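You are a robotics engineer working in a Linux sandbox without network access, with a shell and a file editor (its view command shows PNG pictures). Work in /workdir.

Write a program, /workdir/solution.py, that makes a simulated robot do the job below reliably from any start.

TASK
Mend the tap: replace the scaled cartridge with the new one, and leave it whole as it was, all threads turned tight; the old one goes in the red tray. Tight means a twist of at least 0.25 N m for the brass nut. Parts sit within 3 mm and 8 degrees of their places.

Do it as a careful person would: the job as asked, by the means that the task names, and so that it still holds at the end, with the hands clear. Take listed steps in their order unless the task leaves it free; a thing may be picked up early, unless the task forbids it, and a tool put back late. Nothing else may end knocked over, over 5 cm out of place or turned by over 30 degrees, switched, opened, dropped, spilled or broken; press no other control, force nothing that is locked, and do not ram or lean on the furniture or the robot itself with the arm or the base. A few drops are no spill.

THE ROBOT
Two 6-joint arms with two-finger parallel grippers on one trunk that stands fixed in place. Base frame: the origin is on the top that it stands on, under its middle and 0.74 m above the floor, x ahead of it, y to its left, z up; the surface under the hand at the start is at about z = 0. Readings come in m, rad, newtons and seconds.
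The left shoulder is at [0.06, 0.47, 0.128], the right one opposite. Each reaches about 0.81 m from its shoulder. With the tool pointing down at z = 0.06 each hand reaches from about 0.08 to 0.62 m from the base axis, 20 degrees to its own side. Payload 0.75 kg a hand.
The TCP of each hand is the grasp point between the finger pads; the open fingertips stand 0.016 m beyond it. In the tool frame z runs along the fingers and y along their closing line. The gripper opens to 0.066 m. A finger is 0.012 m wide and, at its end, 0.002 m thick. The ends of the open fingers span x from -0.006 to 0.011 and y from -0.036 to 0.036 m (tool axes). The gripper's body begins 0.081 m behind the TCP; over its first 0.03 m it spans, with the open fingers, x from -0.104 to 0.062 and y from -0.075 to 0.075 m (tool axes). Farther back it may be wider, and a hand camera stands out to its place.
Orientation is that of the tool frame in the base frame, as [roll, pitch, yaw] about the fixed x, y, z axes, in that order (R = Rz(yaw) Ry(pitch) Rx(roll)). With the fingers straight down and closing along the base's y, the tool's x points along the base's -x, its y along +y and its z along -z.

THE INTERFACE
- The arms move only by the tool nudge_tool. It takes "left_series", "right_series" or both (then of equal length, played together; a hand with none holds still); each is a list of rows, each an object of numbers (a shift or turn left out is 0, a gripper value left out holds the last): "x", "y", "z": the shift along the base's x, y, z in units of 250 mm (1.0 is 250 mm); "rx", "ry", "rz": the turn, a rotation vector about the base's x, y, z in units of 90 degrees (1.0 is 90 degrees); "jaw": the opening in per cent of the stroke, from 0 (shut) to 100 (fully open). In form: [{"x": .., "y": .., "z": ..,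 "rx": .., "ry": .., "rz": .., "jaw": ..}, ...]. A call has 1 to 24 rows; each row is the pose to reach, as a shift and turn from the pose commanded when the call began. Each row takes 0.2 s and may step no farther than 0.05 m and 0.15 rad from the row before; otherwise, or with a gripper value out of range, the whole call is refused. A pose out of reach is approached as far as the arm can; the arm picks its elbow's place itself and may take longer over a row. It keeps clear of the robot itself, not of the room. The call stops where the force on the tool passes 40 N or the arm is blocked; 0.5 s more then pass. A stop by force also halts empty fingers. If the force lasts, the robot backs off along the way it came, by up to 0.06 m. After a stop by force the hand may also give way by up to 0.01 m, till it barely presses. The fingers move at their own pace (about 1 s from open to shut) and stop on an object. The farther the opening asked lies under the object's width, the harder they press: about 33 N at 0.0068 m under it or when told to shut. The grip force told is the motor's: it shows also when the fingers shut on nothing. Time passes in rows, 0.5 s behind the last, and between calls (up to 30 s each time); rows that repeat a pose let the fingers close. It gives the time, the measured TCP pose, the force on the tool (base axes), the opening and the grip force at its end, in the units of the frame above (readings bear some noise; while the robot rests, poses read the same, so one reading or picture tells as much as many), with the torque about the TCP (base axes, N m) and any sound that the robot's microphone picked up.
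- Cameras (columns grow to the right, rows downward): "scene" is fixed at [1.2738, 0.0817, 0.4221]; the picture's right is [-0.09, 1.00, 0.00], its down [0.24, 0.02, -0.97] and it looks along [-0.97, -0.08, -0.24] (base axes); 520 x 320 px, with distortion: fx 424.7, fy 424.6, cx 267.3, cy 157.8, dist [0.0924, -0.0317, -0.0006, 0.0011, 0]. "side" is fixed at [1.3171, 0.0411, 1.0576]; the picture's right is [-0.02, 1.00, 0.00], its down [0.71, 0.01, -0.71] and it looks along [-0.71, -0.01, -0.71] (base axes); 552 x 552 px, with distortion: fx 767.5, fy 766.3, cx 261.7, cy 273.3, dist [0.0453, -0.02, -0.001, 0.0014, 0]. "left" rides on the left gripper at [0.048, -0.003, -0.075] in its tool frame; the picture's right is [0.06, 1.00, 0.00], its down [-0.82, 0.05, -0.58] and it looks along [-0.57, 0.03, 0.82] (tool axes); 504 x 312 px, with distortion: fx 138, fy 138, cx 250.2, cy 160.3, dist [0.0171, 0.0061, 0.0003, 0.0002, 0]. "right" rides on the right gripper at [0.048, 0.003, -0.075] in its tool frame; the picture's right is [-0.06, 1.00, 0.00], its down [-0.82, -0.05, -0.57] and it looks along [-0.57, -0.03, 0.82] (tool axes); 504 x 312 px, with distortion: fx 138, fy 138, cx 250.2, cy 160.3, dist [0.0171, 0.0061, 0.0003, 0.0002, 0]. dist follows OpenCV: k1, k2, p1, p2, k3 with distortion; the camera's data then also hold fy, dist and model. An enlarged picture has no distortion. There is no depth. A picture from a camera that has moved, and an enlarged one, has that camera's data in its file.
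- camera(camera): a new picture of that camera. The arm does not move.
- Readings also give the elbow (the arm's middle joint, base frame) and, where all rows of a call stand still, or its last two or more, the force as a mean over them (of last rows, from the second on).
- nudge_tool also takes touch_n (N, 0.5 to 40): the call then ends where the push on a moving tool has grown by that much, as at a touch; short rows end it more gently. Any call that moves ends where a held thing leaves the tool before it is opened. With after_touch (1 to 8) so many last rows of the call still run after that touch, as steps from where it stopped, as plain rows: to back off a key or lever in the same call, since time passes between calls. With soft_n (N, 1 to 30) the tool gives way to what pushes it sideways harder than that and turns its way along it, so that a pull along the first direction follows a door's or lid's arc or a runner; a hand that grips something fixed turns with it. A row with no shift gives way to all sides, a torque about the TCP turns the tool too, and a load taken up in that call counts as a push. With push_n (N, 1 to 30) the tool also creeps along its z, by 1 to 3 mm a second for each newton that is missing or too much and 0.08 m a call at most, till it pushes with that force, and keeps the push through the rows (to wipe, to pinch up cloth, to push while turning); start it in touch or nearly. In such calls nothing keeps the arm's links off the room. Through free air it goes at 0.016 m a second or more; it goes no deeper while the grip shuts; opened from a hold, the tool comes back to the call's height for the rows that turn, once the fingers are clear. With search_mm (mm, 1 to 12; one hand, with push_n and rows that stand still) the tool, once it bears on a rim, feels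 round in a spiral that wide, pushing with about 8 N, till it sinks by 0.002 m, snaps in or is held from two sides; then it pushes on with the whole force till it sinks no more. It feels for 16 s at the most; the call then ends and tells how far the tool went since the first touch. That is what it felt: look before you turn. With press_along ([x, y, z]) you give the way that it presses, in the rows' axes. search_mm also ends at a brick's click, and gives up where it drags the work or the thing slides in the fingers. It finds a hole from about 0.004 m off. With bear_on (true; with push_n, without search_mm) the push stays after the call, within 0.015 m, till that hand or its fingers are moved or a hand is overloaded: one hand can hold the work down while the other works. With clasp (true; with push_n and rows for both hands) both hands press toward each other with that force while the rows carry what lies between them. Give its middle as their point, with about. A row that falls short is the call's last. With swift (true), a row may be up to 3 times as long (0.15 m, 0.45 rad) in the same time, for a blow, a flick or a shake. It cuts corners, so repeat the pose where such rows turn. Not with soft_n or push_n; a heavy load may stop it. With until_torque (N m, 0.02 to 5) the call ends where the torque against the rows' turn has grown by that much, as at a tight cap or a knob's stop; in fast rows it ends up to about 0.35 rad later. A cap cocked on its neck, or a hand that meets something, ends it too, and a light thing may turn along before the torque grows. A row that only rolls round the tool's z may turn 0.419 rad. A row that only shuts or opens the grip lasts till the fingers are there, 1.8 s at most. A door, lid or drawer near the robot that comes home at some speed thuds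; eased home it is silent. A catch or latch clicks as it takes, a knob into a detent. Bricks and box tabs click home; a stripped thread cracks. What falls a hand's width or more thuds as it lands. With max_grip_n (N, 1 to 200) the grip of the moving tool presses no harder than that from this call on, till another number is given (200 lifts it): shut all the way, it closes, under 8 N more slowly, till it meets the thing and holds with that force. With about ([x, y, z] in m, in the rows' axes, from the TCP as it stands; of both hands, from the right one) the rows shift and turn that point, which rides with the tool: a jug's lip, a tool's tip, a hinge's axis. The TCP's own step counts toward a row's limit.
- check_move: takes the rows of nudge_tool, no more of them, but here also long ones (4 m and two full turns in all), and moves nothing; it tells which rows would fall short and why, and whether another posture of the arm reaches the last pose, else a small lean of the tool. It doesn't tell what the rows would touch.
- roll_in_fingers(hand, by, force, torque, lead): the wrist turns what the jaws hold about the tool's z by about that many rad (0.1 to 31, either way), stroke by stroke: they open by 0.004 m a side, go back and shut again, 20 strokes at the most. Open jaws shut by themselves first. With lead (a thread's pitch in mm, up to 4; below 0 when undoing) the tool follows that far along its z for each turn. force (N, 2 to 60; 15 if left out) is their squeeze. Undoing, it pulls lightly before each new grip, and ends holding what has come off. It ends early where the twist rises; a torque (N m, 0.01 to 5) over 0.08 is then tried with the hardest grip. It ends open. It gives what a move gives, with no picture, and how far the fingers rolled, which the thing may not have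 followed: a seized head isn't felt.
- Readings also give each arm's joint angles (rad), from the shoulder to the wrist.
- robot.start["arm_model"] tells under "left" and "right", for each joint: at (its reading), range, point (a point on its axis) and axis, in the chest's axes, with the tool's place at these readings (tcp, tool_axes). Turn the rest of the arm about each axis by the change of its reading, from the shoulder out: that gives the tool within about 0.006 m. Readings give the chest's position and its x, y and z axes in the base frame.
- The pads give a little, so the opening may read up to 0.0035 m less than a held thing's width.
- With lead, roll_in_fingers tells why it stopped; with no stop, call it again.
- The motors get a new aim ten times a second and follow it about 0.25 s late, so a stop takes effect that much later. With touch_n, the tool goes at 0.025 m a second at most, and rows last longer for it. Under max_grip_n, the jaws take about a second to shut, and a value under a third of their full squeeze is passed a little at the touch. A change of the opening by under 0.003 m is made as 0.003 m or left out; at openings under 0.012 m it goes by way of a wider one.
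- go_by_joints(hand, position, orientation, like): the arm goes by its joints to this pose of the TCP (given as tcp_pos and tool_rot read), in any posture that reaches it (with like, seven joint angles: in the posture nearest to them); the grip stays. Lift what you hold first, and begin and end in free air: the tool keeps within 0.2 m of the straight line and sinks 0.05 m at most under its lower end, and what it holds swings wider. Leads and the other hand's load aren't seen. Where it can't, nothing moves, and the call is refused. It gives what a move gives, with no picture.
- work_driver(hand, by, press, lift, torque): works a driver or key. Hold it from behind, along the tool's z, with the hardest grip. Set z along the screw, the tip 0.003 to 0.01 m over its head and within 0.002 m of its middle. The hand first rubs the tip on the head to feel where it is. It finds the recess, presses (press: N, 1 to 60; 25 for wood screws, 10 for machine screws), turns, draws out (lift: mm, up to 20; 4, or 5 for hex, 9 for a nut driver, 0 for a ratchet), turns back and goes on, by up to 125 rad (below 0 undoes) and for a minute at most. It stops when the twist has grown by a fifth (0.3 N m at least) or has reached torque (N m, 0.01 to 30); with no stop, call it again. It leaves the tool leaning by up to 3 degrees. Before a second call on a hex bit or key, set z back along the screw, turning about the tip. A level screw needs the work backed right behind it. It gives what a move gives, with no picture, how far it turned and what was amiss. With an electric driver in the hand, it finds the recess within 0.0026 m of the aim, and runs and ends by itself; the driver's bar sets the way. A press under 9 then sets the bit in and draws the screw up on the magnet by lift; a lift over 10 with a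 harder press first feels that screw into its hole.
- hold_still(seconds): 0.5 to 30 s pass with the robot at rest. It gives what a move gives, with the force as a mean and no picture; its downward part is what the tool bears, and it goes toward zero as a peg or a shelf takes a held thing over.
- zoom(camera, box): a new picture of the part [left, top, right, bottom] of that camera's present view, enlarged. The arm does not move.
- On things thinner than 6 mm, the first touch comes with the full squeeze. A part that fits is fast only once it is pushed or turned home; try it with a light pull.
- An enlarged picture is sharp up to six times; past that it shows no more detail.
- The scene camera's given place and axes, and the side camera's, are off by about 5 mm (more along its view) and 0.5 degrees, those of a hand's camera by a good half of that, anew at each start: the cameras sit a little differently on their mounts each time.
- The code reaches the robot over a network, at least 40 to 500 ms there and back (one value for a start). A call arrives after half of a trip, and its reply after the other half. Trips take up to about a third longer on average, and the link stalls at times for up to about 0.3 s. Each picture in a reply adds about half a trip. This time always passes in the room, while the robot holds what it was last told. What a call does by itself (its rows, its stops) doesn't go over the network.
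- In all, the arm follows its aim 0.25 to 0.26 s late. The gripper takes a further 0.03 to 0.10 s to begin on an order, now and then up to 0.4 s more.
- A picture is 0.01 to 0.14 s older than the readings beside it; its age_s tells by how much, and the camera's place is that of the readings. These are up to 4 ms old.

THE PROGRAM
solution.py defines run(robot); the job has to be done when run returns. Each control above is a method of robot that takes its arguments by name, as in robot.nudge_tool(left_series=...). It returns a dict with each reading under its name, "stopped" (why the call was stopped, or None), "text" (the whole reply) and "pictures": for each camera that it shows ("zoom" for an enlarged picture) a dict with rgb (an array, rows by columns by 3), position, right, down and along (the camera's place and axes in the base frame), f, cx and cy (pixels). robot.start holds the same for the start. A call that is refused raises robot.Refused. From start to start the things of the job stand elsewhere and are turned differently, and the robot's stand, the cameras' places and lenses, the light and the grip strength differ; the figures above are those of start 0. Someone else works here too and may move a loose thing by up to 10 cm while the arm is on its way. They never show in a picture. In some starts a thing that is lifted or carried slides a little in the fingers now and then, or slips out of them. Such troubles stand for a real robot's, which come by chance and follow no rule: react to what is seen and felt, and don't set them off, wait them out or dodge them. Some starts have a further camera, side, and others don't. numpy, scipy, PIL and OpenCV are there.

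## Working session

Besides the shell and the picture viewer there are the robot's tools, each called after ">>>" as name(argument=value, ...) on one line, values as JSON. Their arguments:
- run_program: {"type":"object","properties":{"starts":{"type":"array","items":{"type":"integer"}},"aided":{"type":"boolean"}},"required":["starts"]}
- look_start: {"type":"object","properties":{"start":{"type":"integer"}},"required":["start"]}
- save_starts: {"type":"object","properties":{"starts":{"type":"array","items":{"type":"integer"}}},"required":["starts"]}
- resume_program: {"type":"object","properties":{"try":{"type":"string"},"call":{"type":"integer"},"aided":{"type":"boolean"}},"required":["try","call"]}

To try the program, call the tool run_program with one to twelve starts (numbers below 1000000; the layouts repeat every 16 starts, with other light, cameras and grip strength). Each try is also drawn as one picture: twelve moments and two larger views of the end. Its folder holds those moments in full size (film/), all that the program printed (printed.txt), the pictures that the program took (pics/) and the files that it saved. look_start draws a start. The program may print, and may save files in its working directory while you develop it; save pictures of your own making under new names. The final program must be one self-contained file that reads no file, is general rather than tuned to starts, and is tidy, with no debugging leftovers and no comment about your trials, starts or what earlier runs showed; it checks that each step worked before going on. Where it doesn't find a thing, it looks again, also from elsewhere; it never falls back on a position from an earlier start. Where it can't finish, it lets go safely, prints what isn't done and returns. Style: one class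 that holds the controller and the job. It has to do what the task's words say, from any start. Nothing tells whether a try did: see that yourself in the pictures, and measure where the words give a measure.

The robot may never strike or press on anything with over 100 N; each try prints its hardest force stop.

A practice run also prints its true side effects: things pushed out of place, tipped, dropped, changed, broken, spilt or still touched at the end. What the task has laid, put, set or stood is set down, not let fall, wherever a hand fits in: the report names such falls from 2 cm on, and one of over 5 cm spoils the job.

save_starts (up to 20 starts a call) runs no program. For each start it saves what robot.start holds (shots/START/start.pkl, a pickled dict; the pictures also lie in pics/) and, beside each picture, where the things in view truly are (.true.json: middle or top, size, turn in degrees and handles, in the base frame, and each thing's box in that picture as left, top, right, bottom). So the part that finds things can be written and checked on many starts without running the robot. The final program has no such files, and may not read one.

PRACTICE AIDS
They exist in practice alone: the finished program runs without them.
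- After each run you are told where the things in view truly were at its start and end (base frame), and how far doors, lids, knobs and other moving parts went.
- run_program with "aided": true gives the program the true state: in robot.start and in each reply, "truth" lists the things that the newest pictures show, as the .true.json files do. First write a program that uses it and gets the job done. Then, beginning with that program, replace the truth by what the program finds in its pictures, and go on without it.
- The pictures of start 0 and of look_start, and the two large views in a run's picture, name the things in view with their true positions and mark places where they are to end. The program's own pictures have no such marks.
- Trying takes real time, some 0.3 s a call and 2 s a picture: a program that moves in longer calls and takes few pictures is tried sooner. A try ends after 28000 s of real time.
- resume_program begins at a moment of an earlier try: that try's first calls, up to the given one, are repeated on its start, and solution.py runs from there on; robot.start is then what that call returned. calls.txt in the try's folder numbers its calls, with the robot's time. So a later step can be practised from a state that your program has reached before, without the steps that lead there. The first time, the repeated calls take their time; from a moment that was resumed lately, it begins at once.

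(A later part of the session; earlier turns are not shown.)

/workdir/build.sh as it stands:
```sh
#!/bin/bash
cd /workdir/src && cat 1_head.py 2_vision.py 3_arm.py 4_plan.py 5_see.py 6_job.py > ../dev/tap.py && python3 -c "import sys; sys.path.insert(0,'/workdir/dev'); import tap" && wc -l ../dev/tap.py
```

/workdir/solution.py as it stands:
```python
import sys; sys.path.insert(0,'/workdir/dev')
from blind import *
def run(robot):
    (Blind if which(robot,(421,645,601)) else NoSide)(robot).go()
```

```bash
cd /workdir && ./build.sh && cp dev/tap.py solution.py && wc -l solution.py && ls runs | tail -20; tail -60 runs/060_start534/full.txt
```

```text
1896 ../dev/tap.py
1896 solution.py
055_start530
059_start421
059_start469
059_start5
059_start534
059_start597
059_start600
059_start610
059_start645
059_start709
059_start710
060_start404
060_start408
060_start421
060_start534
060_start549
060_start601
060_start612
060_start617
060_start645
[5 12s] reg  [8.  9.9 2.1] [(102, 107), (95, 94), (28, 28)]
[7 17s] reg  [ 5.6 -7.  -0.1] [(115, 139), (69, 77), (11, 79)]
[10 25s] leaflet err [ 2.1 -5. ] 2.5
[10 25s] ===== stow new cartridge
[11 25s] search new cartridge [66 -6  0]
[25 60s] find_again tray [2.1 2.4]
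[25 60s] suspects: truth [225  -8  39] tilt 0 rank 0 off 15 
[34 74s] examine new cartridge 0.77 spot [240  -9  28] tilt 0/0 err [ 0.2 -0.6  1.1] yaw 1
[34 74s] ===== take_off lever
[35 74s] leaflet err [ 1.4 -4.8] 2.6
[39 95s] seen lever 0.71 rise -0.1 tilt 1/0 err [-1.   0.5 -0.3] yaw 0
[44 103s] closed on lever r [  0.1   0.  143.8] tilt [0. 0.] hd 0 F [0.6, 2.2, 0.2] Mz -0.05 w 0.0452
[45 105s] TEXT nudge_tool ['heard: pop']
[46 105s] hold lever [0.9, 0.9] d [-0.  -0.5] -0.0 tilt 1/0 err [ 0.6 -0.  -0.3] yaw -0
[48 114s] STOP nudge_tool stopped in row 10 (right hand): the held thing left the tool; the commanded pose is now th
the lever slipped out of the fingers; trying again
[50 116s] leaflet err [ 1.6 -4.7] 2.6
[50 116s] search lever [-194  -96  139]
[58 131s] suspects: truth [-275  -98   12] tilt 174 rank 1 off 40 
[64 148s] TEXT nudge_tool ['right hand out of reach, approached as far as the arm can: row 13 (row 13: joint 1 at its end (1 is at the shoulder); short by 0.006 m and 0']
[68 149s] examine lever 0.30 spot [-257  -63   20] tilt 175/174 err [ 3.1 -0.2 -2.5]
[73 168s] TEXT nudge_tool ['right hand out of reach, approached as far as the arm can: row 1 (row 1: joint 1 at its end (1 is at the shoulder); short by 0.006 m and 0.0']
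[77 169s] examine lever 0.31 spot [-239 -114   20] tilt 100/174 err [74.2 48.  47.9]
[81 191s] find_again tray [-2.5 -0.1]
[87 198s] examine lever 0.30 spot [-59 -44  44] tilt 77/174 err [ 82.2 187.5  11.3]
[93 220s] reg  [ 1.9 -0.3 -1.6] [(69, 66), (14, 15), (0, 0)]
[93 220s] suspects: truth [-275  -98   12] tilt 174 rank 1 off 39 
[101 248s] TEXT nudge_tool ['right hand out of reach, approached as far as the arm can: row 13 (row 13: joint 1 at its end (1 is at the shoulder); short by 0.006 m and 0']
[105 249s] examine lever 0.50 spot [-247  -26   20] tilt 34/174 err [-62.5 101.6  11. ]
[106 262s] TEXT nudge_tool ['right hand out of reach, approached as far as the arm can: row 14 (row 14: joint 1 at its end (1 is at the shoulder); short by 0.01 m and 0.']
[114 282s] find_again tray [0. 0.]
[116 282s] examine lever 0.42 spot [-58  44  44] tilt 135/174 err [ 71.  217.3  21.4]
[125 306s] examine lever 0.33 spot [ 59 -37  44] tilt 86/174 err [207.9 259.5   6.8]
[131 327s] suspects: truth [-275  -98   12] tilt 174 rank 1 off 40 
[140 342s] examine lever 0.34 spot [ 239 -100   28] tilt 51/174 err [347.8 384.9  14.8]
[147 360s] examine lever 0.00 spot [320 173  20] 
[152 373s] reg  [-0.7  9.2  2.3] [(75, 110), (63, 77), (29, 84)]
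[160 389s] find_again tray [0. 0.]
[160 389s] suspects: truth [-275  -98   12] tilt 174 rank 0 off 50 
[165 397s] find_again tray [0. 0.]
[167 397s] examine lever 0.30 spot [-262  -49   20] tilt 173/174 err [-1.2 -2.5  0.9]
[174 416s] examine lever 0.37 spot [-225 -106   28] tilt 46/174 err [19.4  8.5 -4.9]
[181 429s] examine lever 0.37 spot [-243 -139   20] tilt 83/174 err [ 15.9 -29.5  59.8]
[184 444s] reg BAD [-0.1 -0.8  0.2] [(50, 129), (7, 80), (36, 55)]
[184 444s] reg BAD [ 2.4  4.8 -0. ] [(50, 130), (6, 79), (36, 55)]
[184 444s] find_again plate [0. 0.]
[186 449s] suspects: truth [-275  -98   12] tilt 174 rank 0 off 43 
[194 460s] examine lever 0.47 spot [-225  -70   28] tilt 175/174 err [-0.8  2.8  4.1]
[201 475s] examine lever 0.43 spot [-231  -34   28] tilt 50/174 err [ 8.  46.5 11.6]
[207 495s] find_again tray [0. 0.]
[209 495s] examine lever 0.38 spot [-99  83  28] tilt 89/174 err [ 23.3 204.1  18.8]
[213 513s] find_again tray [0. 0.]
[213 513s] suspects: truth [-275  -98   12] tilt 174 rank 0 off 43 
[219 518s] examine lever 0.46 spot [-270  -25   20] tilt 175/174 err [0.1 4.6 5.7]
[225 530s] examine lever 0.34 spot [-201   83   32] tilt 79/174 err [-53.4 218.4  37.7]
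[228 548s] reg BAD [ 0.4  0.  -0.2] [(51, 89), (5, 79), (0, 3)]
[228 548s] reg BAD [-0.  0.  0.] [(51, 89), (0, 74), (0, 3)]
[228 548s] find_again plate [0. 0.]
[234 557s] examine lever 0.24 spot [ 75 -28  28] tilt 94/174 err [215.5 311.6  18.5]
Stopped: the lever can't be found. Not done: take the lever off, take the dome off, take the nut off, put the old cartridge in the tray, fit the new cartridge, put the nut on, tighten the nut, put the dome on, put the lever on, press the lever home, take the hands away.
```

>>> run_program(starts=[800,801,802,803,804,805,806,807,808,809,810,815], aided=false)

```text
start 800: the program ran to its end; ended at 631 s after 394 calls; force stops 0; side effects: none; picture: runs/061_start800/film.png
truly, at the start (base frame, m): new cartridge middle [0.331, 0.107, 0.039], turned 154.0 degrees; cover dome middle [0.453, -0.092, 0.104], turned 135.0 degrees; tap lever middle [0.427, -0.066, 0.14], turned 135.0 degrees; red tray top [0.559, -0.233, 0.012], turned 135.0 degrees; tap leaflet middle [0.196, -0.208, 0.133], turned 148.0 degrees; tap body middle [0.433, -0.072, 0.054], turned 135.0 degrees; blue work mat middle [0.445, -0.078, 0.004], turned 135.0 degrees; red tray middle [0.559, -0.233, 0.018], turned 135.0 degrees
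truly, at the end (base frame, m): new cartridge middle [0.453, -0.091, 0.105], turned 135.0 degrees; cover dome middle [0.453, -0.092, 0.104], turned 136.0 degrees; tap lever middle [0.428, -0.066, 0.14], turned 134.0 degrees; scaled cartridge middle [0.554, -0.242, 0.043], turned 106.0 degrees; red tray top [0.559, -0.233, 0.012], turned 135.0 degrees; tap leaflet middle [0.196, -0.208, 0.133], turned 148.0 degrees; charcoal towel middle [0.089, -0.709, 0.408], its own corners [[0.239, -0.838, 0.268], [-0.034, -0.573, 0.265], [-0.055, -0.581, 0.271], [0.202, -0.849, 0.265]], 9% lying open; yellow t-shirt middle [0.348, -0.652, 0.036], its own corners (two of the hem, then the upper outer ends) [[0.398, -0.581, 0.006], [0.357, -0.649, 0.005], [0.244, -0.616, 0.005], [0.441, -0.664, 0.005]], the middle of its top edge [0.265, -0.696, 0.006], 20% lying open; washing tub middle [0.342, -0.645, 0.043], turned 135.0 degrees; tap body middle [0.433, -0.072, 0.054], turned 135.0 degrees; red tray middle [0.559, -0.233, 0.018], turned 135.0 degrees
The tap is mended.

start 801: the program ran to its end; ended at 609 s after 380 calls; force stops 0; side effects: none; picture: runs/061_start801/film.png
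truly, at the start (base frame, m): new cartridge middle [0.308, 0.102, 0.039], turned -44.0 degrees; cover dome middle [0.453, -0.092, 0.104], turned 135.0 degrees; tap lever middle [0.427, -0.066, 0.14], turned 135.0 degrees; red tray top [0.559, -0.233, 0.012], turned 135.0 degrees; tap leaflet middle [0.172, -0.22, 0.133], turned 129.0 degrees; tap body middle [0.433, -0.072, 0.054], turned 135.0 degrees; blue work mat middle [0.445, -0.078, 0.004], turned 135.0 degrees; red tray middle [0.559, -0.233, 0.018], turned 135.0 degrees
truly, at the end (base frame, m): new cartridge middle [0.453, -0.092, 0.105], turned -44.0 degrees; cover dome middle [0.454, -0.092, 0.104], turned 135.0 degrees; tap lever middle [0.428, -0.066, 0.14], turned 134.0 degrees; scaled cartridge middle [0.553, -0.239, 0.043], turned 106.0 degrees; red tray top [0.559, -0.233, 0.012], turned 135.0 degrees; tap leaflet middle [0.172, -0.22, 0.133], turned 129.0 degrees; charcoal towel middle [0.089, -0.709, 0.408], its own corners [[0.239, -0.838, 0.268], [-0.034, -0.573, 0.265], [-0.056, -0.581, 0.271], [0.202, -0.849, 0.265]], 9% lying open; yellow t-shirt middle [0.348, -0.652, 0.036], its own corners (two of the hem, then the upper outer ends) [[0.398, -0.581, 0.006], [0.357, -0.649, 0.005], [0.244, -0.616, 0.005], [0.441, -0.664, 0.005]], the middle of its top edge [0.265, -0.696, 0.006], 20% lying open; tap body middle [0.433, -0.072, 0.054], turned 135.0 degrees; washing tub middle [0.342, -0.645, 0.043], turned 135.0 degrees; red tray middle [0.559, -0.233, 0.018], turned 135.0 degrees
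The tap is mended.

start 802: the program ran to its end; ended at 853 s after 444 calls; force stops 0; side effects: none; picture: runs/061_start802/film.png
truly, at the start (base frame, m): new cartridge middle [0.331, 0.147, 0.039], turned -169.0 degrees; cover dome middle [0.453, -0.092, 0.104], turned 135.0 degrees; tap lever middle [0.427, -0.066, 0.14], turned 135.0 degrees; red tray top [0.559, -0.233, 0.012], turned 135.0 degrees; tap leaflet middle [0.205, -0.199, 0.133], turned 136.0 degrees; tap body middle [0.433, -0.072, 0.054], turned 135.0 degrees; blue work mat middle [0.445, -0.078, 0.004], turned 135.0 degrees; red tray middle [0.559, -0.233, 0.018], turned 135.0 degrees
truly, at the end (base frame, m): new cartridge middle [0.453, -0.093, 0.105], turned 134.0 degrees; cover dome middle [0.452, -0.093, 0.104], turned 140.0 degrees; tap lever middle [0.426, -0.068, 0.14], turned 136.0 degrees; scaled cartridge middle [0.555, -0.24, 0.043], turned 105.0 degrees; red tray top [0.559, -0.234, 0.012], turned 135.0 degrees; tap leaflet middle [0.205, -0.199, 0.133], turned 136.0 degrees; yellow t-shirt middle [0.348, -0.652, 0.036], its own corners (two of the hem, then the upper outer ends) [[0.398, -0.581, 0.006], [0.357, -0.649, 0.005], [0.244, -0.616, 0.005], [0.441, -0.664, 0.005]], the middle of its top edge [0.265, -0.696, 0.006], 20% lying open; washing tub middle [0.342, -0.645, 0.043], turned 135.0 degrees; tap body middle [0.433, -0.073, 0.054], turned 135.0 degrees; red tray middle [0.559, -0.234, 0.018], turned 135.0 degrees
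The tap is mended.

start 803: the program ran to its end; ended at 669 s after 425 calls; force stops 0; side effects: none; picture: runs/061_start803/film.png
truly, at the start (base frame, m): new cartridge middle [0.342, 0.089, 0.039], turned -152.0 degrees; cover dome middle [0.453, -0.092, 0.104], turned 135.0 degrees; tap lever middle [0.427, -0.066, 0.14], turned 135.0 degrees; red tray top [0.559, -0.233, 0.012], turned 135.0 degrees; tap leaflet middle [0.2, -0.191, 0.133], turned 139.0 degrees; tap body middle [0.433, -0.072, 0.054], turned 135.0 degrees; blue work mat middle [0.445, -0.078, 0.004], turned 135.0 degrees; red tray middle [0.559, -0.233, 0.018], turned 135.0 degrees
truly, at the end (base frame, m): new cartridge middle [0.455, -0.091, 0.105], turned 136.0 degrees; cover dome middle [0.455, -0.091, 0.104], turned 137.0 degrees; tap lever middle [0.429, -0.066, 0.14], turned 136.0 degrees; scaled cartridge middle [0.553, -0.238, 0.043], turned 105.0 degrees; red tray top [0.559, -0.233, 0.012], turned 135.0 degrees; tap leaflet middle [0.2, -0.191, 0.133], turned 139.0 degrees; charcoal towel middle [0.089, -0.709, 0.408], its own corners [[0.239, -0.838, 0.268], [-0.034, -0.573, 0.265], [-0.056, -0.581, 0.271], [0.202, -0.849, 0.265]], 9% lying open; yellow t-shirt middle [0.348, -0.652, 0.036], its own corners (two of the hem, then the upper outer ends) [[0.398, -0.581, 0.006], [0.357, -0.649, 0.005], [0.244, -0.616, 0.005], [0.441, -0.664, 0.005]], the middle of its top edge [0.265, -0.696, 0.006], 20% lying open; tap body middle [0.435, -0.072, 0.054], turned 136.0 degrees; washing tub middle [0.342, -0.645, 0.043], turned 135.0 degrees; red tray middle [0.559, -0.233, 0.018], turned 135.0 degrees
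The tap is mended.

start 804: the program ran to its end; ended at 648 s after 392 calls; force stops 0; side effects: none; picture: runs/061_start804/film.png
truly, at the start (base frame, m): new cartridge middle [0.303, -0.01, 0.039], turned 111.0 degrees; cover dome middle [0.453, -0.092, 0.104], turned 135.0 degrees; tap lever middle [0.427, -0.066, 0.14], turned 135.0 degrees; red tray top [0.559, -0.233, 0.012], turned 135.0 degrees; tap leaflet middle [0.179, -0.222, 0.133], turned 132.0 degrees; tap body middle [0.433, -0.072, 0.054], turned 135.0 degrees; blue work mat middle [0.445, -0.078, 0.004], turned 135.0 degrees; red tray middle [0.559, -0.233, 0.018], turned 135.0 degrees
truly, at the end (base frame, m): new cartridge middle [0.452, -0.093, 0.105], turned 135.0 degrees; cover dome middle [0.453, -0.093, 0.104], turned 135.0 degrees; tap lever middle [0.427, -0.067, 0.14], turned 134.0 degrees; scaled cartridge middle [0.552, -0.241, 0.043], turned 105.0 degrees; red tray top [0.559, -0.234, 0.012], turned 135.0 degrees; tap leaflet middle [0.179, -0.222, 0.133], turned 132.0 degrees; charcoal towel middle [0.089, -0.709, 0.408], its own corners [[0.239, -0.838, 0.268], [-0.034, -0.573, 0.265], [-0.055, -0.582, 0.27], [0.202, -0.849, 0.265]], 9% lying open; yellow t-shirt middle [0.348, -0.652, 0.036], its own corners (two of the hem, then the upper outer ends) [[0.398, -0.581, 0.006], [0.357, -0.649, 0.005], [0.244, -0.616, 0.005], [0.441, -0.664, 0.005]], the middle of its top edge [0.265, -0.696, 0.006], 20% lying open; tap body middle [0.433, -0.073, 0.054], turned 135.0 degrees; washing tub middle [0.342, -0.645, 0.043], turned 135.0 degrees; red tray middle [0.559, -0.234, 0.018], turned 135.0 degrees
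The tap is mended.

start 805: the program ran to its end; ended at 669 s after 373 calls; force stops 0; side effects: none; picture: runs/061_start805/film.png
truly, at the start (base frame, m): new cartridge middle [0.356, 0.052, 0.039], turned 97.0 degrees; cover dome middle [0.262, -0.099, 0.104], turned 45.0 degrees; tap lever middle [0.287, -0.073, 0.14], turned 45.0 degrees; red tray top [0.12, -0.205, 0.012], turned 45.0 degrees; folded t-shirt middle [0.361, 0.675, 0.036], turned 46.0 degrees; tap body middle [0.281, -0.079, 0.054], turned 45.0 degrees; folded t-shirt middle [0.365, 0.667, 0.015], turned 44.0 degrees; pile board middle [0.366, 0.666, 0.003], turned 45.0 degrees; blue work mat middle [0.276, -0.092, 0.004], turned 45.0 degrees; red tray middle [0.12, -0.205, 0.018], turned 45.0 degrees; tap leaflet middle [0.226, 0.195, 0.133], turned 49.0 degrees; drawer front middle [0.298, -0.205, -0.107], turned -45.0 degrees
truly, at the end (base frame, m): new cartridge middle [0.264, -0.098, 0.105], turned 47.0 degrees; cover dome middle [0.265, -0.099, 0.104], turned 47.0 degrees; tap lever middle [0.289, -0.072, 0.14], turned 47.0 degrees; scaled cartridge middle [0.124, -0.21, 0.043], turned 75.0 degrees; red tray top [0.12, -0.205, 0.012], turned 45.0 degrees; tap leaflet middle [0.226, 0.195, 0.133], turned 49.0 degrees; red tray middle [0.12, -0.205, 0.018], turned 45.0 degrees; tap body middle [0.284, -0.079, 0.054], turned 46.0 degrees; blue work mat middle [0.276, -0.092, 0.004], turned 45.0 degrees; folded t-shirt middle [0.361, 0.675, 0.036], turned 46.0 degrees
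The tap is mended.

start 806: the program ran to its end; ended at 808 s after 416 calls; force stops 0; side effects: none; picture: runs/061_start806/film.png
truly, at the start (base frame, m): new cartridge middle [0.426, 0.054, 0.039], turned 103.0 degrees; cover dome middle [0.262, -0.099, 0.104], turned 45.0 degrees; tap lever middle [0.287, -0.073, 0.14], turned 45.0 degrees; red tray top [0.12, -0.205, 0.012], turned 45.0 degrees; tap body middle [0.281, -0.079, 0.054], turned 45.0 degrees; folded t-shirt middle [0.361, 0.675, 0.036], turned 46.0 degrees; folded t-shirt middle [0.365, 0.667, 0.015], turned 44.0 degrees; tap leaflet middle [0.21, 0.204, 0.133], turned 36.0 degrees; red tray middle [0.12, -0.205, 0.018], turned 45.0 degrees; blue work mat middle [0.276, -0.092, 0.004], turned 45.0 degrees; pile board middle [0.366, 0.666, 0.003], turned 45.0 degrees
truly, at the end (base frame, m): new cartridge middle [0.263, -0.098, 0.105], turned -133.0 degrees; cover dome middle [0.263, -0.098, 0.104], turned 46.0 degrees; tap lever middle [0.288, -0.073, 0.14], turned 46.0 degrees; scaled cartridge middle [0.125, -0.209, 0.043], turned 75.0 degrees; red tray top [0.12, -0.205, 0.012], turned 45.0 degrees; tap leaflet middle [0.21, 0.204, 0.133], turned 36.0 degrees; red tray middle [0.12, -0.205, 0.018], turned 45.0 degrees; tap body middle [0.283, -0.078, 0.054], turned 46.0 degrees; blue work mat middle [0.276, -0.092, 0.004], turned 45.0 degrees; folded t-shirt middle [0.361, 0.675, 0.036], turned 46.0 degrees
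the new cartridge sits too high; trying again
The tap is mended.

start 807: the program ran to its end; ended at 946 s after 570 calls; force stops 0; side effects: none; picture: runs/061_start807/film.png
truly, at the start (base frame, m): new cartridge middle [0.408, 0.084, 0.039], turned 116.0 degrees; cover dome middle [0.453, -0.092, 0.104], turned 135.0 degrees; tap lever middle [0.427, -0.066, 0.14], turned 135.0 degrees; red tray top [0.559, -0.233, 0.012], turned 135.0 degrees; tap leaflet middle [0.205, -0.201, 0.133], turned 135.0 degrees; tap body middle [0.433, -0.072, 0.054], turned 135.0 degrees; blue work mat middle [0.445, -0.078, 0.004], turned 135.0 degrees; red tray middle [0.559, -0.233, 0.018], turned 135.0 degrees
truly, at the end (base frame, m): new cartridge middle [0.453, -0.092, 0.105], turned 135.0 degrees; cover dome middle [0.454, -0.093, 0.104], turned 135.0 degrees; tap lever middle [0.427, -0.067, 0.14], turned 135.0 degrees; scaled cartridge middle [0.556, -0.239, 0.043], turned 105.0 degrees; red tray top [0.559, -0.233, 0.012], turned 135.0 degrees; tap leaflet middle [0.205, -0.201, 0.133], turned 135.0 degrees; tap body middle [0.433, -0.072, 0.054], turned 135.0 degrees; yellow t-shirt middle [0.348, -0.652, 0.036], its own corners (two of the hem, then the upper outer ends) [[0.398, -0.581, 0.006], [0.357, -0.649, 0.005], [0.244, -0.616, 0.005], [0.441, -0.664, 0.005]], the middle of its top edge [0.265, -0.696, 0.006], 20% lying open; washing tub middle [0.342, -0.645, 0.043], turned 135.0 degrees; red tray middle [0.559, -0.233, 0.018], turned 135.0 degrees
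the new cartridge slipped out of the fingers; trying again
the new cartridge isn't where it was; trying again
the nut slipped out of the fingers; trying again
the new cartridge sits too high; trying again
The tap is mended.

start 808: the program ran to its end; ended at 683 s after 422 calls; force stops 0; side effects: none; picture: runs/061_start808/film.png
truly, at the start (base frame, m): new cartridge middle [0.344, 0.16, 0.039], turned 40.0 degrees; cover dome middle [0.453, -0.092, 0.104], turned 135.0 degrees; tap lever middle [0.427, -0.066, 0.14], turned 135.0 degrees; red tray top [0.559, -0.233, 0.012], turned 135.0 degrees; tap leaflet middle [0.214, -0.208, 0.133], turned 131.0 degrees; tap body middle [0.433, -0.072, 0.054], turned 135.0 degrees; blue work mat middle [0.445, -0.078, 0.004], turned 135.0 degrees; red tray middle [0.559, -0.233, 0.018], turned 135.0 degrees
truly, at the end (base frame, m): new cartridge middle [0.452, -0.092, 0.105], turned -45.0 degrees; cover dome middle [0.453, -0.092, 0.104], turned 135.0 degrees; tap lever middle [0.427, -0.067, 0.14], turned 136.0 degrees; scaled cartridge middle [0.555, -0.24, 0.043], turned 105.0 degrees; red tray top [0.559, -0.233, 0.012], turned 135.0 degrees; tap leaflet middle [0.214, -0.208, 0.133], turned 131.0 degrees; charcoal towel middle [0.089, -0.709, 0.408], its own corners [[0.239, -0.838, 0.268], [-0.034, -0.573, 0.265], [-0.056, -0.581, 0.271], [0.202, -0.849, 0.265]], 9% lying open; yellow t-shirt middle [0.348, -0.652, 0.036], its own corners (two of the hem, then the upper outer ends) [[0.398, -0.581, 0.006], [0.357, -0.649, 0.005], [0.244, -0.616, 0.005], [0.441, -0.664, 0.005]], the middle of its top edge [0.265, -0.696, 0.006], 20% lying open; tap body middle [0.433,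 -0.073, 0.054], turned 135.0 degrees; washing tub middle [0.342, -0.645, 0.043], turned 135.0 degrees; red tray middle [0.559, -0.233, 0.018], turned 135.0 degrees
The tap is mended.

start 809: the program ran to its end; ended at 836 s after 507 calls; force stops 0; side effects: none; picture: runs/061_start809/film.png
truly, at the start (base frame, m): new cartridge middle [0.491, 0.108, 0.017], turned 127.0 degrees; cover dome middle [0.453, -0.092, 0.104], turned 135.0 degrees; tap lever middle [0.427, -0.066, 0.14], turned 135.0 degrees; red tray top [0.559, -0.233, 0.012], turned 135.0 degrees; tap leaflet middle [0.186, -0.24, 0.133], turned 130.0 degrees; tap body middle [0.433, -0.072, 0.054], turned 135.0 degrees; blue work mat middle [0.445, -0.078, 0.004], turned 135.0 degrees; red tray middle [0.559, -0.233, 0.018], turned 135.0 degrees
truly, at the end (base frame, m): new cartridge middle [0.453, -0.092, 0.105], turned 135.0 degrees; cover dome middle [0.453, -0.092, 0.104], turned 135.0 degrees; tap lever middle [0.428, -0.066, 0.14], turned 133.0 degrees; scaled cartridge middle [0.554, -0.242, 0.043], turned 105.0 degrees; red tray top [0.559, -0.233, 0.012], turned 135.0 degrees; tap leaflet middle [0.186, -0.24, 0.133], turned 130.0 degrees; charcoal towel middle [0.089, -0.709, 0.408], its own corners [[0.239, -0.838, 0.268], [-0.034, -0.573, 0.265], [-0.055, -0.581, 0.271], [0.202, -0.849, 0.265]], 9% lying open; yellow t-shirt middle [0.348, -0.652, 0.036], its own corners (two of the hem, then the upper outer ends) [[0.398, -0.581, 0.006], [0.357, -0.649, 0.005], [0.244, -0.616, 0.005], [0.441, -0.664, 0.005]], the middle of its top edge [0.265, -0.696, 0.006], 20% lying open; tap body middle [0.433, -0.072, 0.054], turned 135.0 degrees; washing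 tub middle [0.342, -0.645, 0.043], turned 135.0 degrees; red tray middle [0.559, -0.233, 0.018], turned 135.0 degrees
the new cartridge sits too high; trying again
the new cartridge is to be taken another way; trying again
The tap is mended.

start 810: the program ran to its end; ended at 695 s after 433 calls; force stops 0; side effects: none; picture: runs/061_start810/film.png
truly, at the start (base frame, m): new cartridge middle [0.331, 0.025, 0.039], turned -37.0 degrees; cover dome middle [0.453, -0.092, 0.104], turned 135.0 degrees; tap lever middle [0.427, -0.066, 0.14], turned 135.0 degrees; red tray top [0.559, -0.233, 0.012], turned 135.0 degrees; tap leaflet middle [0.206, -0.248, 0.133], turned 131.0 degrees; tap body middle [0.433, -0.072, 0.054], turned 135.0 degrees; blue work mat middle [0.445, -0.078, 0.004], turned 135.0 degrees; red tray middle [0.559, -0.233, 0.018], turned 135.0 degrees
truly, at the end (base frame, m): new cartridge middle [0.453, -0.094, 0.105], turned -45.0 degrees; cover dome middle [0.453, -0.093, 0.104], turned 136.0 degrees; tap lever middle [0.426, -0.069, 0.14], turned 137.0 degrees; scaled cartridge middle [0.553, -0.241, 0.043], turned 105.0 degrees; red tray top [0.559, -0.234, 0.012], turned 135.0 degrees; tap leaflet middle [0.206, -0.248, 0.133], turned 131.0 degrees; charcoal towel middle [0.089, -0.709, 0.408], its own corners [[0.239, -0.838, 0.268], [-0.034, -0.573, 0.265], [-0.056, -0.581, 0.271], [0.202, -0.849, 0.265]], 9% lying open; yellow t-shirt middle [0.348, -0.652, 0.036], its own corners (two of the hem, then the upper outer ends) [[0.398, -0.581, 0.006], [0.357, -0.649, 0.005], [0.244, -0.616, 0.005], [0.441, -0.664, 0.005]], the middle of its top edge [0.265, -0.696, 0.006], 20% lying open; tap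 body middle [0.432, -0.074, 0.054], turned 136.0 degrees; washing tub middle [0.342, -0.645, 0.043], turned 135.0 degrees; red tray middle [0.559, -0.234, 0.018], turned 135.0 degrees
The tap is mended.

start 815: the program ran to its end; ended at 730 s after 427 calls; force stops 0; side effects: none; picture: runs/061_start815/film.png
truly, at the start (base frame, m): new cartridge middle [0.448, 0.154, 0.017], turned -68.0 degrees; cover dome middle [0.453, -0.092, 0.104], turned 135.0 degrees; tap lever middle [0.427, -0.066, 0.14], turned 135.0 degrees; red tray top [0.559, -0.233, 0.012], turned 135.0 degrees; tap leaflet middle [0.212, -0.2, 0.133], turned 131.0 degrees; tap body middle [0.433, -0.072, 0.054], turned 135.0 degrees; blue work mat middle [0.445, -0.078, 0.004], turned 135.0 degrees; red tray middle [0.559, -0.233, 0.018], turned 135.0 degrees
truly, at the end (base frame, m): new cartridge middle [0.452, -0.092, 0.105], turned 135.0 degrees; cover dome middle [0.452, -0.092, 0.104], turned 141.0 degrees; tap lever middle [0.428, -0.066, 0.14], turned 133.0 degrees; scaled cartridge middle [0.553, -0.24, 0.043], turned 105.0 degrees; red tray top [0.559, -0.233, 0.012], turned 135.0 degrees; tap leaflet middle [0.212, -0.2, 0.133], turned 131.0 degrees; charcoal towel middle [0.089, -0.709, 0.408], its own corners [[0.239, -0.838, 0.268], [-0.034, -0.573, 0.265], [-0.056, -0.581, 0.271], [0.202, -0.849, 0.265]], 9% lying open; yellow t-shirt middle [0.348, -0.652, 0.036], its own corners (two of the hem, then the upper outer ends) [[0.398, -0.581, 0.006], [0.357, -0.649, 0.005], [0.244, -0.616, 0.005], [0.441, -0.664, 0.005]], the middle of its top edge [0.265, -0.696, 0.006], 20% lying open; washing tub middle [0.342, -0.645, 0.043], turned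 135.0 degrees; tap body middle [0.433, -0.072, 0.054], turned 135.0 degrees; red tray middle [0.559, -0.233, 0.018], turned 135.0 degrees
The tap is mended.
```

View /workdir/runs/061_start807/film.png

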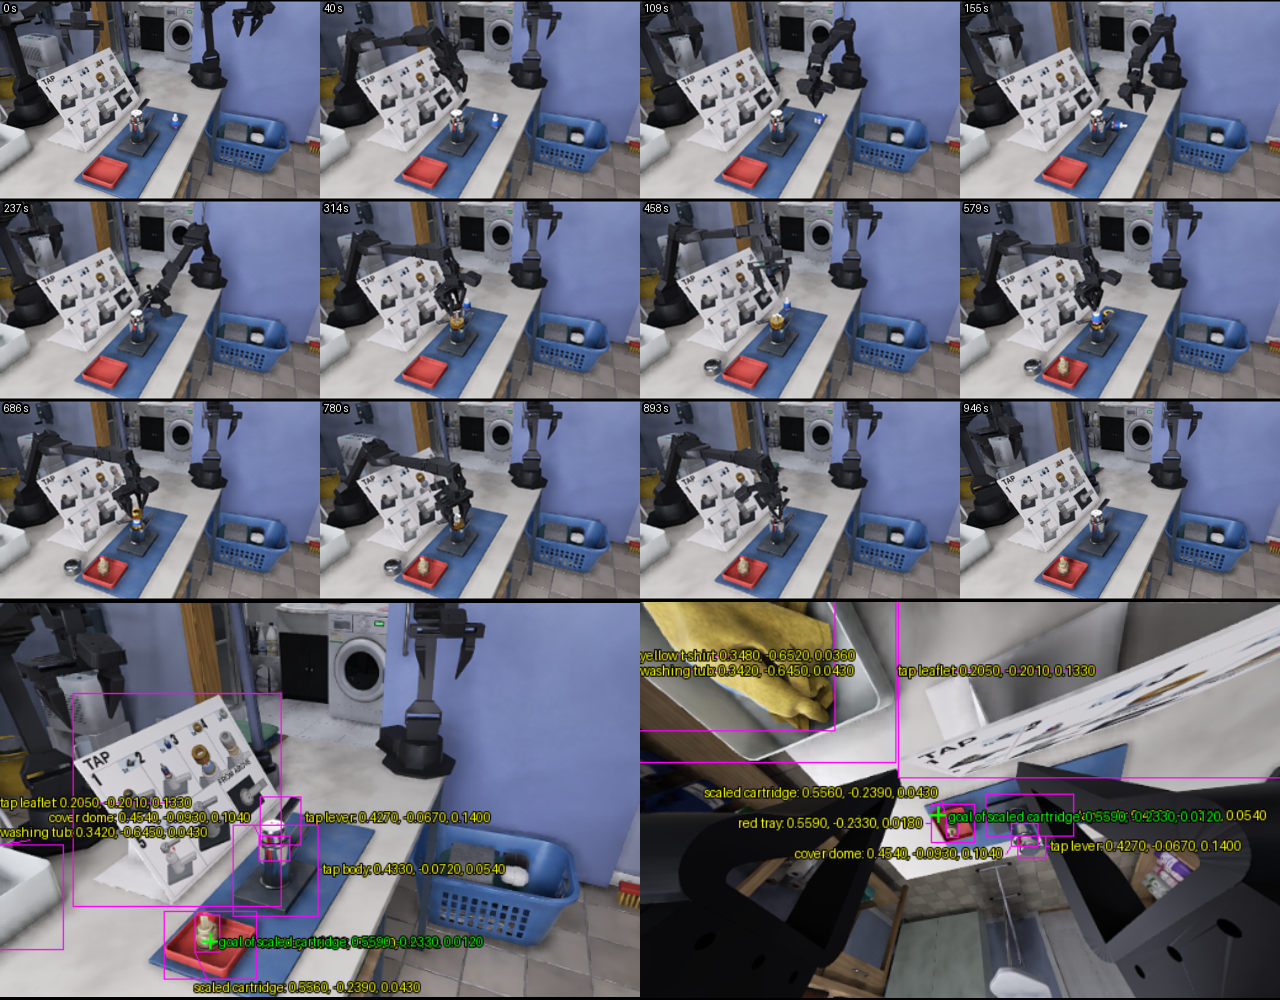

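```bash
cd /workdir; ls runs/061_start807; cat runs/061_start807/printed.txt; wc -l src/*; grep -n "def " src/5_see.py src/6_job.py
```

```text
calls.txt
film
film.png
pics
printed.txt
solution.py
the new cartridge slipped out of the fingers; trying again
the new cartridge isn't where it was; trying again
the nut slipped out of the fingers; trying again
the new cartridge sits too high; trying again
The tap is mended.
  252 src/1_head.py
  349 src/2_vision.py
  288 src/3_arm.py
  281 src/4_plan.py
  321 src/5_see.py
  405 src/6_job.py
 1896 total
src/5_see.py:5:    def given_pose(shot):
src/5_see.py:8:    def picture(self, camera, shot):
src/5_see.py:19:    def look(self, camera):
src/5_see.py:22:    def close_up(self, camera, point, radius):
src/5_see.py:32:    def place_camera(self, pic, state):
src/5_see.py:48:    def hidden(self, pic, names):
src/5_see.py:59:    def register(self, pic, reaches=(10, 5, 3)):
src/5_see.py:96:    def believe(self, state, cov, pics=()):
src/5_see.py:104:    def doubt(self, box, shift, turn):
src/5_see.py:108:    def see(self):
src/5_see.py:116:    def find_work_place(self, pics):
src/5_see.py:135:    def find_again(self, box, pic):
src/5_see.py:146:    def find_leaflet(self, pics):
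src/5_see.py:159:    def in_sight(self, pic, P, but=()):
src/5_see.py:165:    def match(self, name, pic, T, steps, counts=(0,) * 6, **how):
src/5_see.py:174:    def locate(self, name):
src/5_see.py:193:    def mistaken(name, pics, T):
src/5_see.py:198:    def suspects(self, last, pics):
src/5_see.py:218:    def guesses(self, name, spot):
src/5_see.py:234:    def mask_straight_edges(self, pic):
src/5_see.py:242:    def examine(self, name, spot):
src/5_see.py:264:    def sweep(self, last):
src/5_see.py:277:    def search(self, name):
src/5_see.py:294:    def measure_hold(self):
src/5_see.py:309:    def seen_on_tap(self, name):
src/5_see.py:315:    def rise_of(self, name):
src/6_job.py:4:    def lookout(self, point, height, roll):
src/6_job.py:15:    def other_views(self):
src/6_job.py:25:    def survey(self):
src/6_job.py:41:    def get_bearings(self):
src/6_job.py:50:    def take_over(self, hand):
src/6_job.py:56:    def close_on(self, name, grasp):
src/6_job.py:70:    def pull_to(self, goal):
src/6_job.py:75:    def let_go(self):
src/6_job.py:83:    def pick_up(self, name, grasp):
src/6_job.py:85:        def ease():
src/6_job.py:108:    def set_down(self):
src/6_job.py:127:    def shift(self, name):
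src/6_job.py:134:    def in_tray(self, name):
src/6_job.py:144:    def stow(self, name):
src/6_job.py:152:    def reach_onto_tap(self, name, grasp):
src/6_job.py:163:    def draw_off(self, name):
src/6_job.py:180:    def over_tap(self, yaw, z, dx=0.0, dy=0.0):
src/6_job.py:184:    def line_up(self, name):
src/6_job.py:199:    def lower(self, yaw):
src/6_job.py:202:        def height():
src/6_job.py:205:        def caught(z):
src/6_job.py:223:    def nut_grasp(self, roll):
src/6_job.py:228:    def grip_nut(self, roll):
src/6_job.py:239:    def release_nut(self):
src/6_job.py:251:    def undo_nut(self):
src/6_job.py:267:    def tighten_nut(self):
src/6_job.py:291:    def take_off(self, name):
src/6_job.py:303:    def put_on(self, name):
src/6_job.py:330:    def push_lever_home(self):
src/6_job.py:335:        def tool():
src/6_job.py:352:    def attempt(self, step, *args):
src/6_job.py:366:    def free_hand(self):
src/6_job.py:373:    def steps(self):
src/6_job.py:388:    def mend(self):
src/6_job.py:404:def run(robot):
```

```bash
cd /workdir; sed -n 155,321p src/5_see.py
```

```text
            T = seek(showing, look, T, [0.01, 0.01, 0, 0, 0, 0.05], [0] * 6, doubt=0, tries=1)[0][1]
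            if length(put(T - self.leaflet, on_leaflet((-0.2, 0), (0.2, 0)))).max() > 0.022:
                self.leaflet = T

    def in_sight(self, pic, P, but=()):
        """Which of the points the camera sees past the things that it knows of."""
        rays = P[:, None] + unit(pic["T"][:3, 3] - P)[:, None] * np.r_[0.002:0.1:0.004, 0.1:0.5:0.01][:, None]
        before = length(rays - P[:, None]) < length(pic["T"][:3, 3] - P)[:, None]
        return inside(pic, project(pic, P)) & ~(before & (self.clearance(rays, but, True) < -0.001)).any(1)

    def match(self, name, pic, T, steps, counts=(0,) * 6, **how):
        """The likeness and the pose of a part near the pose T, by what can be seen of it there."""
        shown = self.in_sight(pic, put(T, LOOKS[name][:, :3]), [name])
        if shown.mean() < 0.1:
            return 0.0, T
        how = dict(dict(pivot=PARTS[name].middle, tries=1 + any(counts)), **how)
        score, T = seek([pic], LOOKS[name][shown], T, steps, counts, **how)[0]
        return score * min(shown.mean() / 0.3, 1), T

    def locate(self, name):
        """Finds a loose part anew from the hand over it; raises Retry if it isn't about where it was."""
        self.see()
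        part, T = PARTS[name], self.loose[name]
        pic = self.close_up(self.hand, self.middle_of(name), part.size + 0.012)
        if not self.stands(name):
            score, found = self.match(name, pic, T, [0.002, 0.002, 0.0015, 0.03, 0.03, 0.1], [6, 6, 1, 0, 0, 3])
        else:
            T = flat(*T[:2, 3], yaw_of(T), self.floor(T[:3, 3]))
            search = [0.002, 0.002, 0.0003, 0, 0, 0.1 * (part.period > 0)], [7, 7, 0, 0, 0, 3]
            score, found = self.match(name, pic, T, *search)
            if name == "lever":
                tipped = self.match(name, pic, T @ TIPPED, *search)
                score, found = tipped if tipped[0] > score + 0.03 else (score, found)
        if score < FAIR or self.mistaken(name, [pic], found):
            raise Retry(f"the {self.lose(name)} isn't where it was")
        self.loose[name] = found

    @staticmethod
    def mistaken(name, pics, T):
        """Whether what was taken for one cartridge has the colours of the other."""
        old, new = (rating(pics, LOOKS[kind], T[None], 0)[0] for kind in (OLD, NEW))
        return {OLD: new - old, NEW: old - new}.get(name, 0) > 0.05

    def suspects(self, last, pics):
        """The spots where a part that was last seen there is likeliest: where the pictures show something unknown, and on the tap."""
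        sheet = put(self.where("mat"), vector(*np.meshgrid(np.arange(-0.42, 0.45, 0.003), np.arange(-0.185, 0.3, 0.003)), 0.022))
        found = []
        for pic in pics:
            mask = self.hidden(pic, self.things(["plate"]))
            paint(mask, pic, put(self.leaflet, on_leaflet(*grid([-0.215, 0.21], [0, 1]))))
            found.append(clutter(pic, sheet, cv2.dilate(mask, np.ones((5, 5)))))
        odd, shown = np.sum(found, 0)
        strength, spots = odd / (shown + 0.5), []
        for post in (np.zeros(3), *map(self.shoulder, self.arms)):
            strength[length((sheet - post)[..., :2]) < (0.16 if post.any() else 0.1)] = 0
        for _ in range(8):
            spot = sheet.reshape(-1, 3)[strength.argmax()]
            spots.append((strength.max(), np.r_[spot[:2], self.floor(spot) + 0.02]))
            strength[length(sheet - spot) < 0.035] = 0
        on_tap = put(self.where("plate"), [[0.01, 0, 0.115], [0.075, 0, 0.09]])
        spots += [(0.3, spot) for spot in on_tap if last[2] > 0.06 and length((spot - last)[:2]) < 0.12]
        return [spot for _, spot in sorted(spots, key=lambda pair: 0.5 * length((pair[1] - last)[:2]) - pair[0])]

    def guesses(self, name, spot):
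        """Many poses in which a part could have come to rest about a spot."""
        part, random, on_tap = PARTS[name], np.random.default_rng(0), spot[2] > 0.06
        count, radius = (120000, 0.04) if on_tap else (50000, 0.03 if name == "lever" else 0.022)
        attitudes = random.choice([turns for turns in part.attitudes if not any(0 < abs(turn) < 1 for turn in turns)], count // 3)
        R = Rotation.random(count, random_state=0).as_matrix()
        R[:count // 3] = rot(vector(0, 0, random.uniform(0, TURN, count // 3))) @ tilted(attitudes)
        poses = pose(R, spot + random.uniform(-1, 1, (count, 3)) * [radius, radius, 0.045]) @ pose(p=-part.middle)
        poses = poses if on_tap else self.landed(name, poses)
        room = self.room_around(name, poses, True)
        poses = poses[(room > -0.005) & ((room < 0.005) | (not on_tap))]
        if on_tap:
            seated = self.seat(name) @ flat(0, 0, random.uniform(0, TURN, 20000), random.exponential(0.01, 20000))
            poses = np.vstack([poses, jolted(seated, part.middle, random.normal(size=(20000, 6)) * [0.003, 0.003, 0, 0.15, 0.15, 0])])
        return poses

    def mask_straight_edges(self, pic):
        """Masks the long edges of the boxes, which might be taken for the lever's handle."""
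        for box, (_, _, foot, top, _, _) in BOXES.items():
            for edge in box_edges(box, UP):
                piece = grid(*[[-1, 1]] * 3) * (0.0015 + 0.003 * np.abs(edge[3:6]))
                for z in (foot, top):
                    paint(pic["mask"], pic, put(self.where(box), piece + vector(*edge[:2], z)))

    def examine(self, name, spot):
        """Looks closely at a spot from two sides. Gives the likeness and the pose of the part that would fit there best."""
        part, pics = PARTS[name], []
        for roll in (-0.8, 0.8):
            self.lookout(spot, spot[2] + 0.11, roll)
            self.see()
            pics.append(self.close_up(self.hand, spot, part.size + 0.025))
        pics.append(self.close_up("scene", spot, part.size + 0.025))
        pics = [pic for pic in pics if self.in_sight(pic, spot + circle(0.02, 0.01, 8)).mean() > 0.4]
        poses = self.guesses(name, spot)
        if len(pics) < 2 or not len(poses):
            return 0.0, None
        if name == "lever":
            for pic in pics:
                pic["mask"] = self.hidden(pic, ["body", "spout"] if spot[2] < 0.06 else [])
                self.mask_straight_edges(pic)
        T = climb(pics, LOOKS[name], poses, part.middle)
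        if T[2, 2] > 0.99 and spot[2] < 0.06:
            T = pose(flat(0, 0, yaw_of(T))[:3, :3], put(T, part.middle)) @ pose(p=-part.middle)
        scores = sorted(self.match(name, pic, T, [0.0012] * 3 + [0.025] * 3)[0] for pic in pics)
        return min(np.mean(scores[-2:]), scores[0] + 0.3) * (not self.mistaken(name, pics, T)), T

    def sweep(self, last):
        """Yields spots that are worth a close look: around that place and over each end of the mat, with either hand."""
        for hand in sorted(self.arms, key=lambda hand: hand != self.hand):
            self.take_over(hand)
            pics, tried = [], []
            for point in (last, *put(self.where("mat"), [[0.18, -0.08, 0], [-0.18, -0.08, 0]])):
                for roll in (-0.9, 0.9):
                    self.lookout(point, 0.23, roll)
                    pics.append(self.see())
                spots = [spot for spot in self.suspects(last, pics) if all(length(spot - old) > 0.015 for old in tried)][:3]
                tried += spots
                yield from spots

    def search(self, name):
        """Looks for a lost part until it is certain of it or has found it twice, or else takes what was most like it."""
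        self.set_jaw(JAW)
        self.move(self.raised(self.tool(), max(self.tool()[2, 3] + 0.02, 0.19)))
        score, T = SURE, None
        for spot in self.sweep(self.lost[name]):
            likeness, found = self.examine(name, spot)
            twice = min(score, likeness) > max(CERTAIN[name] - 0.08, SURE) and length(put(T - found, shape(name))).max() < 0.008
            if likeness > score:
                score, T = likeness, found
            if twice or score > CERTAIN[name]:
                break
        if T is None:
            raise GiveUp(f"the {name} can't be found")
        self.loose[name] = T
        del self.lost[name]

    def measure_hold(self):
        """Sees how the held part sits between the fingers. It may have slid there, and the lever's hub may have
        rolled; that it has swung is believed only if that fits clearly better."""
        name, spin = self.held, 0.03 * (self.held == "lever")
        for _ in range(3):
            pic = dict(self.close_up(self.hand, self.middle_of(name), min(PARTS[name].size, 0.035) + 0.005), least=0.4)
            slid, swung = (self.match(name, pic, pic["tool"] @ self.hold, [0.002, 0.0004, 0.002, 0, swing, spin], [3, 0, 5, 0, swings, 2],
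                                      pivot=put(inv(self.hold), PAD * UP), axes=pic["tool"][:3, :3])
                           for swing, swings in ((0.015 * (not spin), 0), (0.06, 10)))
            (score, T), before = swung if swung[0] > slid[0] + 0.05 else slid, self.hold
            if score > FAIR:
                self.hold = inv(pic["tool"]) @ T
            if length(gap(before, self.hold)[:3]) < 0.007:
                break

    def seen_on_tap(self, name):
        """The likeness and the pose of a part on the tap, as the scene camera sees it from the side."""
        pic = self.close_up("scene", self.middle_of(name), 0.04)
        return self.match(name, pic, self.pose_of(name), [0.0015, 0, 0.0015, 0, 0.03, 0], [2, 0, 10, 0, 0, 0],
                          axes=flat(0, 0, yaw_of(pic["T"]))[:3, :3], doubt=0.005)

    def rise_of(self, name):
        """How much higher a part sits on the tap than it, or the old cartridge, did at first."""
        score, T = self.seen_on_tap(name)
        first_score, first_height = self.heights[OLD if name == NEW else name]
        if score < 0.6 * first_score:
            raise Retry(f"the {self.lose(name)} isn't seen on its seat")
        return T[2, 3] - first_height
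```

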